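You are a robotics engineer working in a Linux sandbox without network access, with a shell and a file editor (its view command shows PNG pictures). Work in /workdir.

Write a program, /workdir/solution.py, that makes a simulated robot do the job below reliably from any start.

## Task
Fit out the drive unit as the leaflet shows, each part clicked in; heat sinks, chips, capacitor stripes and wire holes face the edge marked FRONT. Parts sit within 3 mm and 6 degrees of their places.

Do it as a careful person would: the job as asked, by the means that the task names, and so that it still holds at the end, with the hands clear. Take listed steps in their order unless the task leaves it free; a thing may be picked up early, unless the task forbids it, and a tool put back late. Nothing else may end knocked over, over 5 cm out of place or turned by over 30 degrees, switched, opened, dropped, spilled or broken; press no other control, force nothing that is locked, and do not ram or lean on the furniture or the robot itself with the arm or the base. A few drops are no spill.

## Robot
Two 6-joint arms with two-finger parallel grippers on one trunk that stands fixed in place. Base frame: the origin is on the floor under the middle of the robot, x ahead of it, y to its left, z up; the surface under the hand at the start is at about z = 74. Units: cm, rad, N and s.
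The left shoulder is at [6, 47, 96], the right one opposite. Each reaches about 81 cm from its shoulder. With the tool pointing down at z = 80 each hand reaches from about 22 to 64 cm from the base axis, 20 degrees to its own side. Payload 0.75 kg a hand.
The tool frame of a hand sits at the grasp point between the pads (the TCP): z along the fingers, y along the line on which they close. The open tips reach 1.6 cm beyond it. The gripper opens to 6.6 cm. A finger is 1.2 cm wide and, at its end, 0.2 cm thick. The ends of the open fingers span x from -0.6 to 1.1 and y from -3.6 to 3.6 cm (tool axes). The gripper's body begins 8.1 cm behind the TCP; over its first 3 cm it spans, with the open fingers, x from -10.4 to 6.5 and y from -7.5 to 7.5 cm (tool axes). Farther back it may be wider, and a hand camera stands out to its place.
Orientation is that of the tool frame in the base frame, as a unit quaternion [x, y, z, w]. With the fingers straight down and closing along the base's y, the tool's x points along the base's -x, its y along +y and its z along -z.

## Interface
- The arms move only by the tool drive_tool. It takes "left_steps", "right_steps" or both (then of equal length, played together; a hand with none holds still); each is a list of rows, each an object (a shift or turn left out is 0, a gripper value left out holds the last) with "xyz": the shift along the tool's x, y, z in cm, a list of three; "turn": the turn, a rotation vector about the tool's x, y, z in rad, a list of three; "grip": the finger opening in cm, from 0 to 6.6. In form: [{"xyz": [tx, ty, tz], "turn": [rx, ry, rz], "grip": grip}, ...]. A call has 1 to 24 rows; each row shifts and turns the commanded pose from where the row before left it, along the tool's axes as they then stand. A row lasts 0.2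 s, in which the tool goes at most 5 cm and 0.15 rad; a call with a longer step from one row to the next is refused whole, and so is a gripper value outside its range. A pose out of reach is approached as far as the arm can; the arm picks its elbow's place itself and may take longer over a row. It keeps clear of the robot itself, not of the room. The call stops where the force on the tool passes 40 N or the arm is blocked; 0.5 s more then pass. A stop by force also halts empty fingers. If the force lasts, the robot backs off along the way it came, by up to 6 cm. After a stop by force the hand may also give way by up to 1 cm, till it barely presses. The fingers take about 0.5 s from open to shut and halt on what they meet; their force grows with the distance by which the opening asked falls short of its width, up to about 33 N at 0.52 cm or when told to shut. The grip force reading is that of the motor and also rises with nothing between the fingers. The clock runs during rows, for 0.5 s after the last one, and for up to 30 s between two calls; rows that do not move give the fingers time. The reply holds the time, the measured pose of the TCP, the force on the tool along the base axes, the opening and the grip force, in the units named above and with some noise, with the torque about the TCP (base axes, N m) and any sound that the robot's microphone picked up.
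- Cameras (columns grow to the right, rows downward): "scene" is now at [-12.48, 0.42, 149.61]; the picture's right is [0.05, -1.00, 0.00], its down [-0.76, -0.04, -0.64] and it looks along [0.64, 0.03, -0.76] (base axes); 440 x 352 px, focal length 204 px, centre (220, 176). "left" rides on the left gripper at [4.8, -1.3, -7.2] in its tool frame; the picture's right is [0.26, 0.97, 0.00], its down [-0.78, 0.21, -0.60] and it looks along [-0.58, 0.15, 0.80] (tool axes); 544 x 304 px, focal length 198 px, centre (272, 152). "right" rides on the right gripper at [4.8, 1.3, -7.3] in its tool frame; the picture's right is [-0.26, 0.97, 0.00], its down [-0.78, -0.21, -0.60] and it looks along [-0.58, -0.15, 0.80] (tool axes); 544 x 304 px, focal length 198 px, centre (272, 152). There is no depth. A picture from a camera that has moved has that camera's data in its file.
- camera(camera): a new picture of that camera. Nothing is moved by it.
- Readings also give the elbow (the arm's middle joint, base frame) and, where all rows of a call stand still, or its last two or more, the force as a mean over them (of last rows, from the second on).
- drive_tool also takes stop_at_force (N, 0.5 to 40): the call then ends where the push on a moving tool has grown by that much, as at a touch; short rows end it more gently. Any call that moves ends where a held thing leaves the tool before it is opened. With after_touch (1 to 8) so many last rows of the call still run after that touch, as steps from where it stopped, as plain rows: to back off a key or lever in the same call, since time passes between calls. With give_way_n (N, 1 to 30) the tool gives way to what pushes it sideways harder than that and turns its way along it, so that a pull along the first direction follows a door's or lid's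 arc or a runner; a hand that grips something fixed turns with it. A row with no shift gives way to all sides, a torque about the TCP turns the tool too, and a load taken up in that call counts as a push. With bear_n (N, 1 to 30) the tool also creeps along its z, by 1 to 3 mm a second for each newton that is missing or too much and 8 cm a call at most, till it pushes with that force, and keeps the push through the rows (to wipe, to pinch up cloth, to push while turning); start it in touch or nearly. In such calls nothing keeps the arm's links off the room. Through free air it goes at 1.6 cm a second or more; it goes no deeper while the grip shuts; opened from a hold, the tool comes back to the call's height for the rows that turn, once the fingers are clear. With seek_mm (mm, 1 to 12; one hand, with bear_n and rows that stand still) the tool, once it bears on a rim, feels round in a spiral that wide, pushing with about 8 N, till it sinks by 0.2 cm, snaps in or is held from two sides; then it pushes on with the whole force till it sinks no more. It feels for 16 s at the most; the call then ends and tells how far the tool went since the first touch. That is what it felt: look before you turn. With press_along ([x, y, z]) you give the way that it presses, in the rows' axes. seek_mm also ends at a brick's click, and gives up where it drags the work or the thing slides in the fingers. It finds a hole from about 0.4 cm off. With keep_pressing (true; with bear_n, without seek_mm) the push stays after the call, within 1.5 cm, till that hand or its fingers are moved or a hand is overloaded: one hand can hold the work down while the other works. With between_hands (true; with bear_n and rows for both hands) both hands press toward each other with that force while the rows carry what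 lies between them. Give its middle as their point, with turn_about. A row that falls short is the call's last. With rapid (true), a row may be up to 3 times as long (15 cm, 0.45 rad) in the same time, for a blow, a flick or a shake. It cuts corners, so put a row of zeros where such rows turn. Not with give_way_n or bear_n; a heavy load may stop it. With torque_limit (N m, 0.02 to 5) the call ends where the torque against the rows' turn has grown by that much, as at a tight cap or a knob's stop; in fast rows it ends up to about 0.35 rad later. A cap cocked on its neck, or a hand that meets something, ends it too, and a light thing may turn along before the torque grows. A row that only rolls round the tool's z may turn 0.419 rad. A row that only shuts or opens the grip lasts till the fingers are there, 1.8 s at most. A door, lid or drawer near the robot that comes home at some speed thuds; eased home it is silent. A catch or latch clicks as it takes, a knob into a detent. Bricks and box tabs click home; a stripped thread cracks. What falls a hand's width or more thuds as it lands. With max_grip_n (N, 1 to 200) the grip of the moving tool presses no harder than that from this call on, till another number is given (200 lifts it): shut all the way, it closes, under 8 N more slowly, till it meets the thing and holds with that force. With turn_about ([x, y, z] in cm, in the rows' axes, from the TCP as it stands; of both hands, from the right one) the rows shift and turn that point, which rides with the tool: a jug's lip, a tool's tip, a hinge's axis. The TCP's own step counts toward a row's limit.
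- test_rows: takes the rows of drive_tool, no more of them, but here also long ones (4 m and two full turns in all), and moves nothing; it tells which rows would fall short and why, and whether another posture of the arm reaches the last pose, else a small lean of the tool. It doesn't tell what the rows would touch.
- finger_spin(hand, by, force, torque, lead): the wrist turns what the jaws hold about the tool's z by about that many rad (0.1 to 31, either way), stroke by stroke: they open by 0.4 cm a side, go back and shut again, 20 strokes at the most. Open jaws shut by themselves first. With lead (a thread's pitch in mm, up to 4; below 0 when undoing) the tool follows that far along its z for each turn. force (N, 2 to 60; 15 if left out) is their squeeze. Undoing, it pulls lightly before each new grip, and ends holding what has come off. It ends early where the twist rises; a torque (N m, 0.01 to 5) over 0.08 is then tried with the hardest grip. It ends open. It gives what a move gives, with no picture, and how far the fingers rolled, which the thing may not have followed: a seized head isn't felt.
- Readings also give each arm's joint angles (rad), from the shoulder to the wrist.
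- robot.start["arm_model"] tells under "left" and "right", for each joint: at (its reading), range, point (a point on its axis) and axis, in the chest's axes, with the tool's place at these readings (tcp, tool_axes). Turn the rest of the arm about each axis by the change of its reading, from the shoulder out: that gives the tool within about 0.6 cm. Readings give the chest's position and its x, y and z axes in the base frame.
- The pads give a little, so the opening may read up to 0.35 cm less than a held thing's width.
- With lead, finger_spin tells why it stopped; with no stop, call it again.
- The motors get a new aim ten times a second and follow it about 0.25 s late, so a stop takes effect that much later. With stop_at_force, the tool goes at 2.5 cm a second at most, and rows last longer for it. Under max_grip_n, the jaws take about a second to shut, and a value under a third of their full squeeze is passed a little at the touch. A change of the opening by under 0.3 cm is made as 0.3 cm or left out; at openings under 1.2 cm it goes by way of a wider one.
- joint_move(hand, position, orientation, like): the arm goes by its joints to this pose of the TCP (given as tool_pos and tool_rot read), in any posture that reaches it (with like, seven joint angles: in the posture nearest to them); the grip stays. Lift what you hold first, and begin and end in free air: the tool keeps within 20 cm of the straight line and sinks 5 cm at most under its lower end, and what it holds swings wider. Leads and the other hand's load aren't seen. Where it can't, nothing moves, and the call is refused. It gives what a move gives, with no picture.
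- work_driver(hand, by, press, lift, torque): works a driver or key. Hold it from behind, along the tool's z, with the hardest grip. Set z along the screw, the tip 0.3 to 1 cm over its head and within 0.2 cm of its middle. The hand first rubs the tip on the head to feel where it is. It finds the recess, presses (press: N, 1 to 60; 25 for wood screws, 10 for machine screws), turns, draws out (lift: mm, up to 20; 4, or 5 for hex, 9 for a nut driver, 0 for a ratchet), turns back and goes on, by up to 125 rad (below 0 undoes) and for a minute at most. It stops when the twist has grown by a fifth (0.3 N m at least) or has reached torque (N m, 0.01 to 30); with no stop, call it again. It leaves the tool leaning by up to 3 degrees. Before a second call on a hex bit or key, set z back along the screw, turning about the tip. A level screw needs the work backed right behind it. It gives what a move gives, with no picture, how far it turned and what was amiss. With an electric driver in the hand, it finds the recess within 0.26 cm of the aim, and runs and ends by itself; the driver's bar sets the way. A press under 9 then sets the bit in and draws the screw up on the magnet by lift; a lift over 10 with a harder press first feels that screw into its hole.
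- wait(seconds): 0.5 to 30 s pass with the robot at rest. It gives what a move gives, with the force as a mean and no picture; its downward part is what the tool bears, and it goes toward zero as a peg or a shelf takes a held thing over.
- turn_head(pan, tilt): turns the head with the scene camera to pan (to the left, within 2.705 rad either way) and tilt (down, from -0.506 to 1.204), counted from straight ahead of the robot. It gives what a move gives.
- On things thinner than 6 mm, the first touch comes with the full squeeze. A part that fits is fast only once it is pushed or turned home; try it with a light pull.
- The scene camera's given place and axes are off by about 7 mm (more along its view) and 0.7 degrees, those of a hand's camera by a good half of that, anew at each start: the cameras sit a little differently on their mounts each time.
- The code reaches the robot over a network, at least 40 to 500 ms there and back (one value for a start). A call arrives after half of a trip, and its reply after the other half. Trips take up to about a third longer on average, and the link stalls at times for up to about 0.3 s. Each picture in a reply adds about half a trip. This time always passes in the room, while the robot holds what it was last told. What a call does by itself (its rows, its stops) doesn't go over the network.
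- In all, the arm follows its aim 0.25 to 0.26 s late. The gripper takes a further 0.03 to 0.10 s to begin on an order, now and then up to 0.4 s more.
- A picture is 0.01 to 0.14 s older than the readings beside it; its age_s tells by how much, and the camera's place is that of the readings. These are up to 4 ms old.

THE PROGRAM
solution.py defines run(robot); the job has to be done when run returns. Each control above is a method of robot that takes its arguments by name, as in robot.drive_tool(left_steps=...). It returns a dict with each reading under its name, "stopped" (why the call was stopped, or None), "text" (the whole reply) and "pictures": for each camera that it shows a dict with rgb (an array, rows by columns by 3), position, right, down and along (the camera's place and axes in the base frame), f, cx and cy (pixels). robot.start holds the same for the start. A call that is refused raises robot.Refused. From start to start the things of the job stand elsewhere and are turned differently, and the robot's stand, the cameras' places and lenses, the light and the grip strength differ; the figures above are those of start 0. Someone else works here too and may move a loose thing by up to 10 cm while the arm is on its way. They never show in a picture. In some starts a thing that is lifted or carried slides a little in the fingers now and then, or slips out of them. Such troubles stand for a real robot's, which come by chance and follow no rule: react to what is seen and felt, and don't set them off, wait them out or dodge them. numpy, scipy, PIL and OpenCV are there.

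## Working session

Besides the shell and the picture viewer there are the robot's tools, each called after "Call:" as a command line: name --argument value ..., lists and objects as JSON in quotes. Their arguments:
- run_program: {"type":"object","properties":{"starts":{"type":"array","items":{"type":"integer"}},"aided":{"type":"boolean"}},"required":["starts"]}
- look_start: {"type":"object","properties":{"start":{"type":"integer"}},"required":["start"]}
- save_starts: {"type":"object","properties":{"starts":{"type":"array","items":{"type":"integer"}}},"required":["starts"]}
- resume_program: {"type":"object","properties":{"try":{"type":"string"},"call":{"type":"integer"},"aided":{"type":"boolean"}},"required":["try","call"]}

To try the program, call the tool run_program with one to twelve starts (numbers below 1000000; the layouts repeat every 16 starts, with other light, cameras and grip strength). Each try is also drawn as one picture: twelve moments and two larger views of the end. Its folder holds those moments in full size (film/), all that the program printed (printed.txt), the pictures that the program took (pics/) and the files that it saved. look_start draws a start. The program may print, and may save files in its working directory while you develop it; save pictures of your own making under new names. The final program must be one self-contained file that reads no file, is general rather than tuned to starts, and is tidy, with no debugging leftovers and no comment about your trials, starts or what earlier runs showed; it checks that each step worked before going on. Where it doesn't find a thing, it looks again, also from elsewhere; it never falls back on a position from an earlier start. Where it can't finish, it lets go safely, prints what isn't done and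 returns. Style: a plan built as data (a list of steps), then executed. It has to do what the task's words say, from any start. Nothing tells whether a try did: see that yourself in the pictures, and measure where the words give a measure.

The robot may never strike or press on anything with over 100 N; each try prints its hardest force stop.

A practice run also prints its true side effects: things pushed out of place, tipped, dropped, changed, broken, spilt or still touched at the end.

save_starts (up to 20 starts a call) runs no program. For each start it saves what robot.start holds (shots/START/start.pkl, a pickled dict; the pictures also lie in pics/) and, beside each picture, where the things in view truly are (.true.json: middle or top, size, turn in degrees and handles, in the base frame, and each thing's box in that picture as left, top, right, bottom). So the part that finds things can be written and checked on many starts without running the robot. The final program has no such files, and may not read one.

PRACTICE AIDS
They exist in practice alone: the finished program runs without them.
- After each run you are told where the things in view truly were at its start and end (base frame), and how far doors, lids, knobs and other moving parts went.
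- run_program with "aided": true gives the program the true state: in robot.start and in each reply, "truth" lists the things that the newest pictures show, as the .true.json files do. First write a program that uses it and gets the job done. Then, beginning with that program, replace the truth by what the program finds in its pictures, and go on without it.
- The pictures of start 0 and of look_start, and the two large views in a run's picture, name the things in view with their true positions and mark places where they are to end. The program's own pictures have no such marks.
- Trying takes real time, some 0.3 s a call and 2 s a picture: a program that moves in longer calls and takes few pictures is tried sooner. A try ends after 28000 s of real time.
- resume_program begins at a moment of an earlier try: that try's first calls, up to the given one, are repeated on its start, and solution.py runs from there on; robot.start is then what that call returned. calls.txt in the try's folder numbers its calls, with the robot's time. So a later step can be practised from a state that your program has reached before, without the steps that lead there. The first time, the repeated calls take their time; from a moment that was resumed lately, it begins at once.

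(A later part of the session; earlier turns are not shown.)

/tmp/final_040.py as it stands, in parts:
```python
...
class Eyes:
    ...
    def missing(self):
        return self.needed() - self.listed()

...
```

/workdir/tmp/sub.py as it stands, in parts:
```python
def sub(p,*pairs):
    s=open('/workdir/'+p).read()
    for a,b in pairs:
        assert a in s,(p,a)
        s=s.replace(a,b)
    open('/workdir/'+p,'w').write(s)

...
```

```bash
cd /workdir && python3 tmp/pm.py 040_start187 751 817 4 .75; sed -n 125,345p src/i_work.py
```

```text
14
        view.im = overlay(view, arm.part.shape, firm.pose); SAVE('hold', view.im)  #D
        if has_slid(arm.part.shape, firm, loose, 1.1 + 0.4 * self.inspections):
            self.unsure = True
            raise Setback(f'the {arm.part.name} may have slid')
        arm.hold = arm.mount @ firm.pose
        return view

    def inspect(self, arm):
        """Finds how a part lies in the hand, from two pictures over the bare mat laid on each other."""
        views = []
        for spin in (-0.25, 0.25):
            self.body.travel(arm, pose_of((33, 46 * arm.side, 94), rot_z(spin) @ DOWN))
            views.append(self.view_held(arm))
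        view = views[1]
        view.rgb = cv2.addWeighted(views[0].rgb, 0.5, view.rgb, 0.5, 0)
        fit = fit_held(arm, view, 1, 1)
        for twist, swivels in ((0.7, [0]), (4, np.linspace(-0.26, 0.26, 5))):
            slides = itertools.product(np.linspace(-1.05, 1.05, 7), np.linspace(-1.5, 1.5, 6), swivels)
            looser = fit_held(arm, view, 4, twist, slides)
            fit = looser if has_slid(arm.part.shape, fit, looser, 1.08) else fit
        old = arm.hold  #D
        arm.hold = arm.mount @ fit.pose
        LOG('  INSPECTED', dstep(old, arm.hold)); SAVE('hold', overlay(view, arm.part.shape, inverse(arm.mount) @ arm.hold))  #D
        self.unsure, self.inspections = False, self.inspections + 1

    def roomy_gap(self, arm, part, pose, gaps):
        """Of these openings the widest that leaves room round the fingers near a part, else the one with most room."""
        boxes = [box for box in self.room.boxes(part) if box is not BENCH]
        room = clearance(boxes, placed(pose, hand_balls(arm.side, gaps)))
        return gaps[np.argmax(np.minimum(room, 0.5) + gaps / 5 * (room > 0.2))]

    def pick(self, planner, planned, arm, skew, grip):
        body, cost = self.body, planner.pick_cost(planned, arm, planned.turned(skew), grip)
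        before = backed_off(planned.turned(skew) @ grip.poses)
        self.go(arm, before, self.roomy_gap(arm, planned, before, opening(grip.widths, np.array([3.5, 2.5, 1.6]))))
        part = self.eyes.read(self.eyes.view(arm), planned)
        if not part:
            self.eyes.lost.append(planned.middle)
            raise Setback(f'the {planned.name} is not where it was')
        if len(part.rivals) > 1 and part.looks < 4:
            return self.eyes.make_sure(part)
        pose = min(part.turned(skew) @ twins_of(part.kind), key=lambda twin: apart(twin, planned.turned(skew))[1])
        LOG('  cost', cost, planner.pick_cost(part, arm, pose, grip), 'sunk', part.sunk)  #D
        if not part.like(planned, 0.15, 1) or norm(part.middle - planned.middle) > 1.5:
            return None
        if planner.pick_cost(part, arm, pose, grip) > cost + 0.3 * part.looks:
            return None
        spares = np.array([1.6, 1.3, 1.0, 0.7]) + 3 * abs(skew)
        gap = self.roomy_gap(arm, part, backed_off(pose @ grip.poses, 0.3), opening(grip.widths, spares))
        pose = shifted(pose, -0.8 * part.sunk * Z)
        goal, heights = pose @ grip.poses, carry(pose, part.shape.corners)[:, 2]
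        self.approach(arm, goal, gap)
        if np.ptp(heights) > 1.4:
            body.settle(arm, goal)
        else:
            # Beside a flat part the fingertips feel for the ground.
            spare = lowest_tip(arm, goal) - heights.min()
            body.settle(arm, shifted(goal, 0.4 * Z), within=(0.12, 0.12, 0.3))
            body.press(arm, TIP, carry(goal, TIP) - spare * Z, 3)
            pose = shifted(pose, np.clip((arm.pose - goal)[2, 3] + spare, -0.8, 0.4) * Z)
        if not self.take(arm, part, pose, grip, 0.5):
            self.room.snags.append(goal)
            self.let_go(arm, backed_off(goal), 0.5)
            raise Setback(f'the fingers missed the {part.name}')
        self.room.parts.remove(part)
        if not body.lift(arm):
            self.let_go(arm, backed_off(goal))
            raise Setback(f'the {part.name} does not come up')
        return self.check_hold(arm, 1 + 20 * abs(skew))

    def set_down(self, arm, pose):
        body, part = self.body, arm.part
        self.go(arm, shifted(pose @ inverse(arm.hold), LIFT * Z))
        self.check_hold(arm)
        body.settle(arm, shifted(pose @ inverse(arm.hold), 0.8 * Z), within=(1, 1, 0.6), moves=2)
        body.press(arm, arm.hold[:3, 3], np.r_[carry(arm.pose, arm.hold[:3, 3])[:2], pose[2, 3]], 4)
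        self.room.put(part.name, pose_of((arm.pose @ arm.hold)[:3, 3], pose[:3, :3]))
        self.let_go(arm, backed_off(arm.pose), 1.4)

    def hand_over(self, giver, pose, grip):
        body, taker, part, away = self.body, self.body.other(giver), giver.part, pose_of(-BACK_OFF * Z)
        self.go(giver, pose @ inverse(giver.hold))
        self.check_hold(giver)
        pose, self.offers = giver.pose @ giver.hold, self.offers + 1
        body.travel(taker, pose @ grip.poses @ away, opening(grip.widths, 3.0))
        for leeway, back in ((0.6, 2.5), (0.3, 0)):
            view = self.eyes.view(taker, offer=True)
            fit = fit_offered(giver, view, pose, leeway)
            LOG('  offered', fit.match, dstep(pose, view.pose @ fit.pose)); SAVE('offer', overlay(view, part.shape, fit.pose))  #D
            if fit.match < 0.35:
                raise Setback(f'the {taker.name} hand does not make out the {part.name}')
            pose = view.pose @ fit.pose
            goal = pose @ grip.poses @ pose_of(-back * Z)
            body.glide(taker, goal, grip=opening(grip.widths, 1.3))
            body.settle(taker, goal, within=np.full(3, 0.12 + 0.08 * back), moves=4)
        if giver.gap < EMPTY or not self.take(taker, part, pose, grip, 0.1):
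            self.let_go(taker, taker.pose @ away, max(grip.widths - taker.gap, 0) + 1.2)
            raise Setback(f'the {taker.name} hand missed the {part.name}')
        self.let_go(giver, giver.pose @ away, 1.2)
        body.park(giver)
        self.check_hold(taker, 1.5)

    def grip_anew(self, arm, foot):
        """Takes a new hold, nearer to the middle of its top, of a part that stands in its socket with its foot here."""
        body, part, hand = self.body, arm.part, shifted(arm.pose, (foot[2] - (arm.pose @ arm.hold)[2, 3]) * Z)
        pose, across = hand @ arm.hold, np.cross(hand[:3, 1], Z)
        rise = np.clip(foot[2] + part.shape.high[2] - carry(hand, TIP)[2] - 0.55, 0, 0.7) * (part.kind.sort != 'card')
        LOG('  HIGHER', rise, across @ (foot - carry(hand, PADS)))  #D
        shift = rise * Z + across @ (foot - carry(hand, PADS)) * across
        arm.part = None
        with suppress(Setback):
            body.grip(arm, opening(arm.gap, 0.8))
            body.settle(arm, shifted(hand, shift), within=(0.12, 0.12, 0.18))
        arm.part, arm.hold = part, inverse(arm.pose) @ pose
        body.grip(arm, 0)

    def aim_aside(self, arm):
        """How far beside its socket to aim a part, which lags behind a leaning hand."""
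        lag = {'capacitor': 0.33, 'block': 0.15, 'fuse': 0}.get(arm.part.kind.sort, 0.08)
        # The camera judges worst how far the part lies along the pads, so later presses try to both sides.
        trial = (0, -0.18, 0.18)[len(self.room.snags) // 2 % 3] if self.presses else 0
        return lag * arm.pose[:3, 2] * (1, 1, 0) + trial * np.cross(arm.pose[:3, 1], Z)

    def insert(self, arm, seat, step):
        body, rim, clicks = self.body, KINDS[step.part].socket.top - FLOOR, self.body.clicks
        self.go(arm, shifted(self.room.board @ seat @ inverse(arm.hold), LIFT * Z))
        for height, within in ((1.9, (0.3, 0.3, 0.7)), (0.8, (0.15, 0.15, 0.5))):
            view = self.check_hold(arm)
            pose = self.eyes.keep_board(view) @ seat
            SAVE('hold', overlay(view, board_shape(self.room.filled), view.fit.pose, im=view.im, col=(255, 255, 0)))  #D
            over = shifted(pose @ inverse(arm.hold), (rim + height) * Z)
            if norm((over - arm.pose)[:2, 3]) > 1:
                body.glide(arm, shifted(over, (arm.pose - over)[2, 3] * Z))
            body.settle(arm, over, arm.hold[:3, 3], within)
        LOG('  over', dstep(pose, arm.pose @ arm.hold))  #D
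        # A capacitor, or a fuse held by its faces, swivels in the fingers when it is pushed hard on to the rim.
        swivels = step.part == 'capacitor' or arm.part.kind.sort == 'fuse' and arm.gap < 1.5
        aside, free = self.aim_aside(arm), rim + (-0.3 if swivels and len(self.room.snags) < 5 else 0.15)
        self.presses, self.inspections, self.unsure = self.presses + 1, 0, True
        for holds_left in (2, 1, 0):
            # The thin control card would swivel in a hold beside its middle, so that only stands it in its slot.
            lopsided = norm(carry(inverse(arm.hold), PADS)[:2]) > 1
            gentle = lopsided and step.part == 'control card'
            force = 7 if gentle else min(27 + 3 * (self.presses - holds_left), 28)
            try:
                body.press(arm, arm.hold[:3, 3], pose[:3, 3] + aside, force, 0.2 if gentle else 0.7, rim, free)
            except Setback:
                if body.clicks == clicks:
                    raise
            reached = arm.pose @ arm.hold
            LOG('  SEEN', step.part, body.clicks > clicks, dstep(pose, reached), 'lean', np.arccos(-arm.pose[2, 2]) / DEG, truly(step, arm))  #D
            if body.clicks > clicks:
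                self.clicked.append(step)
                break
            entered = -0.15 < (reached - pose)[2, 3] < free + (0.15 if gentle else -0.27)
            poor_hold = lopsided or lowest_tip(arm, arm.pose) < pose[2, 3] + rim + 0.3
            if not (entered and poor_hold and holds_left) and body.lift(arm):
                self.room.snags.append(pose @ inverse(arm.hold))
                raise Setback(f'the {step.part} did not click in')
            if holds_left:
                self.grip_anew(arm, np.r_[pose[:2, 3], reached[2, 3]])
        self.room.mark(step, True)
        self.room.snags = []
        self.let_go(arm, backed_off(arm.pose))

    def tow(self, shift, arm, grip):
        """Draws the board nearer by one of its empty sockets."""
        body, gap = self.body, opening(grip.widths, 1.2)
        self.tows.append(np.zeros(3))
        self.go(arm, backed_off(self.room.board @ grip.poses), gap)
        planned, board = self.room.board, self.eyes.keep_board(self.eyes.view(arm))
        if apart(planned, board)[0] > 1:
            return
        self.approach(arm, board @ grip.poses, gap)
        body.settle(arm, board @ grip.poses, within=(0.15, 0.15, 0.2))
        start, lead = arm.pose, arm.lead
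        try:
            body.grip(arm, 0)
            for share in (0.35, 0.55, 0.75, 0.9, 1):
                body.glide(arm, shifted(start, share * shift), 0.3)
                LOG('  towing', (arm.pose - start)[:3, 3], arm.gap, REC.last[arm.name + '_contact_force'])  #D
            body.relax(arm, lead)
        finally:
            self.tows[-1] = (arm.pose - start)[:3, 3] * (1, 1, 0)
            self.eyes.put_board(shifted(self.room.board, self.tows[-1]))
            self.let_go(arm, backed_off(arm.pose), 1.1)
        self.tows[-1] = (self.eyes.keep_board(self.eyes.view(arm)) - board)[:3, 3] * (1, 1, 0)
        LOG('  TOWED', self.tows[-1], dstep(board, self.room.board))  #D

    def advance(self, step, whim):
        """Does the next thing that brings a step nearer to its end; tells whether it is done."""
        arm = next((arm for arm in self.body.arms if arm.part), None)
        shift = None if arm or len(self.tows) > 3 else Planner(self.body, step).tow_shift(sum(self.tows))
        if arm and self.unsure:
            self.inspect(arm)
        elif arm and self.presses + self.offers > 4:
            self.set_down(arm, Planner(self.body, step).any_rest(arm))
        elif arm:
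            move, *details = Planner(self.body, step, whim).best_move(arm, self.presses, self.offers)
            moves = {'seat': partial(self.insert, step=step), 'rest': self.set_down, 'pass': self.hand_over}
            moves[move](arm, *details)
        elif shift is not None:
            self.tow(shift, *Planner(self.body, step).best_tow(shift))
        else:
            self.eyes.search(step.part)
            parts = [part for part in self.room.parts if part.name == step.part]
            if not parts:
                self.room.parts = []
                raise Setback(f'no {step.part} is in sight')
            planner = Planner(self.body, step, whim)
            self.pick(planner, *planner.best_pick(parts)[1:])
        return step in self.room.filled

    def recover(self):
        """Notes a part that has been lost, and draws the hands back from each other and from the bench."""
        body = self.body
        for arm in body.arms:
            if arm.part and arm.gap < EMPTY:
                place = carry(arm.pose, TIP)
                self.eyes.lost.append(np.r_[place[:2], self.room.heights(place[None]) + 1])
                arm.part = None
```

View /workdir/tmp/a.png

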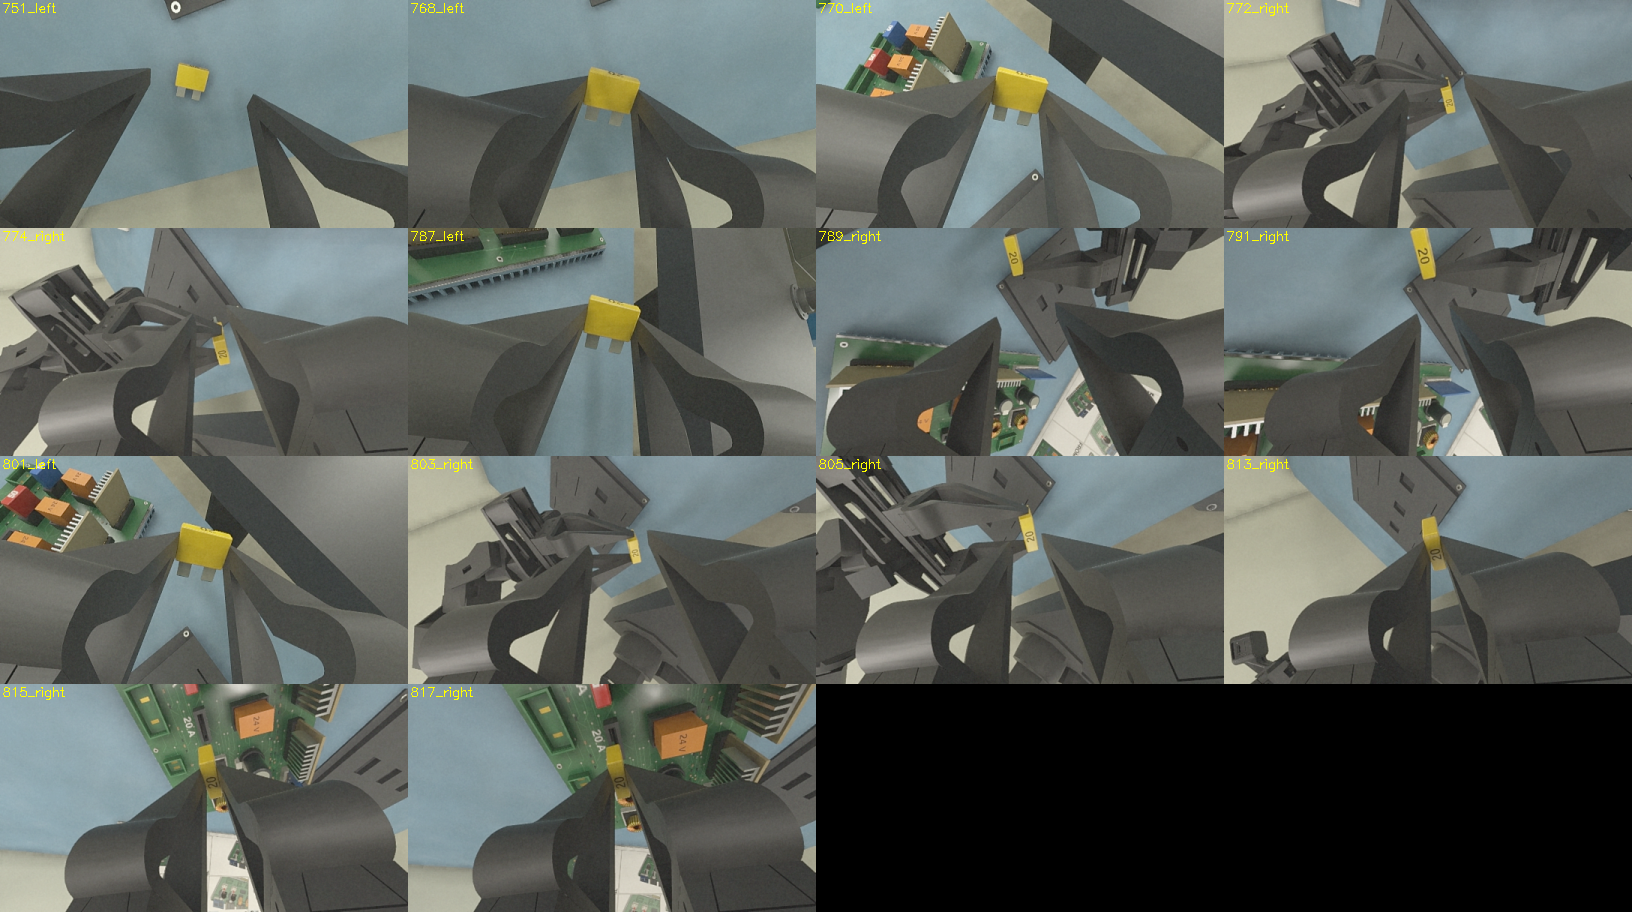

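```bash
cd /workdir && sed -n 1,124p src/i_work.py; grep -n "^def slide" -A36 src/c_vision.py; grep -n "ARM_SPREADS" -B2 -A3 src/d_arm.py; grep -n "def truly" -A14 src/d_arm.py; cat tmp/sb.sh tmp/lg.sh tmp/mk.sh
```

```text
# ---------------------------------------------------------------- doing the work

TRIES = 16
# Fingers that shut to less than this hold nothing.
EMPTY = 0.08
# A picture or a pose that the sums can't cope with is a setback too.
MISHAPS = (Setback, ValueError, IndexError, cv2.error)


def centred(kind, hold, pinch):
    """A part's pose in the hand once the pads have squared it up and brought it to their middle."""
    line = hold[:3, :3] @ pinch[:3, 1]
    if kind.sort in ROUND and abs(pinch[2, 1]) < 0.5:
        line = Y - hold[1, 2] * hold[:3, 2]
    point = carry(hold @ pinch, PADS)
    return pose_of(point * (1, 0, 1), rot_of(np.cross(line, Y))) @ pose_of(-point) @ hold


def stripe_turn(view, pose):
    """How far round its black ring the end of a capacitor's stripe lies from where a pose has it, if that is much."""
    places = view.pixels(carry(pose, circle(0, 0, 1.08, 4.0, 360))) - 0.5
    light = np.log(cv2.remap(view.rgb.astype('f'), places.astype('f')[None], None, cv2.INTER_LINEAR)[0].sum(1) + 60)
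    rise = np.roll(light, -4) - np.roll(light, 4)
    sight = inverse(pose)[:3, 3] - 4 * Z
    angles = np.arange(-180, 180) if sight[2] > 0.42 * norm(sight) else np.arange(-20, 21)
    edges = np.array([rise[(angles + 244) % 360], -rise[(angles + 296) % 360]])
    scores = blur(edges.sum(0) + edges.min(0), 2.0).ravel()
    angle = angles[scores.argmax()]
    return angle * DEG * (abs(angle) > 4 and scores.max() > 0.5 + abs(angle) / 150 and sight[2] > 0.36 * norm(sight))


def fit_held(arm, view, leeway, twist, slides=((0, 0, 0),)):
    """The best fit of the part in a hand, starting from each of these slides (x, z, swivel) between the pads."""
    part, pads = arm.part, inverse(arm.mount) @ pose_of(PADS)
    lie = pose_of(-PADS) @ centred(part.kind, arm.hold, arm.pinch)
    back, camera = adjoint(inverse(lie)), inverse(pads @ lie)[:3, 3]
    swivel, roll = (0.07, 0.03) if part.kind.sort in ROUND else (0.03, 0)
    if part.kind.sort == 'capacitor':
        swivel, roll = swivel / (1 + 15 * foot_hidden(part.shape, camera)), roll / (1 + 3 * stripe_hidden(camera))
    doubt = back @ np.diag((0.1 * leeway, 0.04, 0.1 * leeway, 0.01, swivel * twist, 0.01)) ** 2 @ back.T
    doubt[5, 5] += (roll * twist) ** 2
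    fit = partial(Fit, view, part.shape, prior=np.linalg.inv(doubt), expected=pads @ lie)
    starts = [pads @ pose_of((x, 0, z), rot_y(angle)) @ lie for x, z, angle in slides]
    rough = sorted((fit(start, (2, 2)) for start in starts), key=Fit.evidence)
    best = max((fit(each.pose, (2, 2, 1, 1)) for each in rough[-1 - len(rough) // 25:]), key=Fit.evidence)
    if part.kind.sort == 'capacitor':
        best.pose = best.pose @ pose_of(rot=rot_z(stripe_turn(view, best.pose)))
    return best


def has_slid(shape, firm, loose, odds):
    """Whether a loose fit puts a part elsewhere than a firm one does, and is that much better."""
    moved = np.abs(carry(firm.pose, shape.corners) - carry(loose.pose, shape.corners)).max()
    LOG('  hold', 'firm', firm.match, round(firm.evidence()), 'loose', loose.match, round(loose.evidence()), dstep(firm.pose, loose.pose))  #D
    return moved > 0.22 and loose.evidence() + 500 > odds * (max(firm.evidence(), 0) + 500)


def fit_offered(giver, view, pose, leeway):
    """The fit of a part that the other hand holds out near a pose; its distance is better known than seen."""
    shape, expected = giver.part.shape, inverse(view.pose) @ pose
    sight, about = shape.middle - inverse(expected)[:3, 3], adjoint(pose_of(-shape.middle))
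    prior = belief(np.eye(3), leeway, 0.02 * leeway)
    prior[:3, :3] += np.outer(sight, sight) / (0.07 * norm(sight)) ** 2
    holding = hand_shape(giver.gap, 3, giver.part, giver.hold)
    hand = slide(view, holding, expected @ inverse(giver.hold), 2, 50 * leeway)[1]
    starts = (expected, hand @ giver.hold, slide(view, shape, expected, 2, 50 * leeway)[1])
    fits = (Fit(view, shape, start, (2, 2, 2, 1, 1, 1), about.T @ prior @ about, expected) for start in starts)
    return max(fits, key=Fit.evidence)


def lowest_tip(arm, pose):
    return placed(pose, hand_balls(arm.side, arm.gap, TIPS))[:, 2].min()


class Fitter:
    """Carries out the steps of the plan."""

    def __init__(self, robot):
        self.room = Room()
        self.body = Body(robot, self.room)
        self.eyes = Eyes(self.body)
        self.presses, self.offers, self.inspections, self.unsure = 0, 0, 0, False
        self.clicked, self.tows = [], []

    def go(self, arm, pose, grip=None):
        """Travels to a pose, with the other arm out of the way."""
        self.body.park(self.body.other(arm))
        self.body.travel(arm, pose, grip)

    def approach(self, arm, goal, gap):
        """Lines the fingers up just short of a pose."""
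        self.body.glide(arm, backed_off(goal, 2.6), grip=gap)
        self.body.settle(arm, backed_off(goal, 2.3), within=(0.15, 0.15, 0.6), moves=2)

    def take(self, arm, part, pose, grip, excess):
        """Shuts the fingers on a part that is at a pose; tells whether their opening fits it."""
        self.body.grip(arm, 0)
        LOG('  shut', arm.gap, grip.widths, dstep(inverse(grip.poses), inverse(arm.pose) @ pose))  #D
        if not max(EMPTY, 0.6 * grip.widths - 0.6) < arm.gap < grip.widths + excess:
            return False
        arm.part, arm.pinch, arm.hold = part, grip.poses, centred(part.kind, inverse(arm.pose) @ pose, grip.poses)
        self.presses, self.offers, self.inspections, self.unsure = 0, 0, 0, False
        return True

    def let_go(self, arm, away, spare=0.8):
        """Opens the fingers a little and draws the hand back to a pose."""
        arm.part = None
        self.body.grip(arm, opening(arm.gap, spare + 0.1))
        self.body.glide(arm, away)

    def view_held(self, arm):
        if arm.gap < EMPTY:
            raise Setback(f'the {arm.part.name} left the fingers')
        return self.eyes.view(arm)

    def check_hold(self, arm, leeway=0.4):
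        """Takes a picture and corrects the pose of the part in a hand by it; raises if the part seems to have slid."""
        view, up = self.view_held(arm), arm.pose[2, :3]
        firm = fit_held(arm, view, leeway, leeway)
        loose = fit_held(arm, view, 4, 4, [(-up[0] * by, -up[2] * by, 0) for by in (0, 0.35, 0.7, 1.05)])
        if arm.part.kind.sort == 'card':
            # Seen edge-on, a card may have been taken far from where that was meant.
            slides = itertools.product(np.linspace(-1, 1, 5), np.linspace(-1, 1, 5), [0])
            loose = max(loose, fit_held(arm, view, 4, 0.5, slides), key=Fit.evidence)
217:def slide(view, shape, pose, scale, reach, rolls=(0,)):
218-    """Turns a pose about the camera to where the shape, slid by up to reach pixels, agrees best."""
219-    best = (-np.inf, pose)
220-    pad = int(reach / scale) + 1
221-    for roll in rolls:
222-        middle = carry(pose, (shape.low + shape.high) / 2)
223-        rolled = pose_of(rot=rot_of(middle / norm(middle) * roll)) @ pose
224-        window = view.window(carry(rolled, shape.corners), scale, pad + 3)
225-        if min(window[2:] - window[:2]) < 8:
226-            continue
227-        sketch = Sketch(view, shape, rolled, scale, window, np.inf)
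228-        free = 1 - grow(1 - sketch.free, 1)
229-        v, u = np.nonzero(sketch.inside * free)
230-        if len(u) < 5:
231-            continue
232-        seen, drawn = (d * (free / np.sqrt(blur((d * d).sum(2), 2.0) + 100))[..., None]
233-                       for d in (detail(sketch.seen), detail(sketch.drawn)))
234-        drawn *= grow(sketch.inside, 2)[..., None]
235-        scores = cv2.matchTemplate(np.pad(seen, ((pad, pad), (pad, pad), (0, 0))), drawn, cv2.TM_CCORR)
236-        scores /= (drawn ** 2).sum() + 1e-6
237-        _, score, _, at = cv2.minMaxLoc(scores)
238-        if score > best[0]:
239-            a = np.array([u.mean() + 0.5 - sketch.cx, v.mean() + 0.5 - sketch.cy, sketch.f])
240-            b = a + (at[0] - pad, at[1] - pad, 0)
241-            best = (score, pose_of(rot=rot_of(np.cross(a, b) / norm(a) / norm(b))) @ rolled)
242-    return best
243-
244-
12-STIFFNESS = np.array([150, 275, 320, 130, 140, 50]) * 100.0
13-# Spreads of an arm's errors: six joint zeros, the place of its base, the seat of its gripper.
14:ARM_SPREADS = np.r_[0.012, 0.012, 0.015, 0.05, 0.05, 0.05, 0.6, 0.6, 0.6, 0.15, 0.1, 0.15, 0.006, 0.006, 0.006]
15-
16-
17-def turns(axis, angles):
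--
43-        self.name, self.side = name, 1 if name == 'left' else -1
44-        self.shoulder = np.array([6.0, 47.0 * self.side, 96.0])
45:        self.errors = np.zeros(len(ARM_SPREADS))
46-        self.note(start)
47-        self.aim, self.strain = self.reading, np.zeros(6)
48-        along, right = np.array([-0.577, 0.153 * self.side, 0.8023]), np.array([0.2563 * self.side, 0.9666, 0])
87:    def truly(self, reading, errors=None):
88-        errors = self.errors if errors is None else errors
89-        return stepped(shifted(self.links(self.angles(reading) + errors[:6])[2], errors[6:9]), errors[9:])
90-
91-    @property
92-    def pose(self):
93-        return self.truly(self.reading)
94-
95-    @property
96-    def joints(self):
97-        return self.angles(self.reading) + self.errors[:6]
98-
99-    @property
100-    def lead(self):
101-        """How far the joints are commanded ahead of their readings, beyond their play."""
for r in runs/$1_*; do echo == $r; grep -E "SETBACK|END|HIGHER|<<" $r/log.txt | grep -v -E "snap|<< \['stopped" | sed 's/SETBACK //' | cut -c1-110 | uniq -f2 -c | awk '{$3="";print}' | tr '\n' ';'; echo; done
# usage: lg.sh run from to [exclude regex]
awk -v a=$2 -v b=$3 '$1>=a && $1<=b' /workdir/runs/$1/log.txt | grep -vE "${4:-settle|gone \[\]}" | sed -E 's/ +/ /g; s/\[ /[/g; s/array//g; s/np.float[0-9]+//g' | cut -c1-220
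cd /workdir; cat src/[a-y]_*.py tmp/dev.py "$@" > solution.py; python3 -m py_compile solution.py
```

```bash
cd /workdir && PYTHONPATH=tmp python3 - <<'E'
from sub import sub
sub('src/i_work.py',("""        if not part:
            self.eyes.lost.append(planned.middle)
""","""        if not part:
            if planned.name in self.eyes.missing():
                self.eyes.lost.append(planned.middle)
"""))
E
sh tmp/mk.sh
```

```text
(no output)
```

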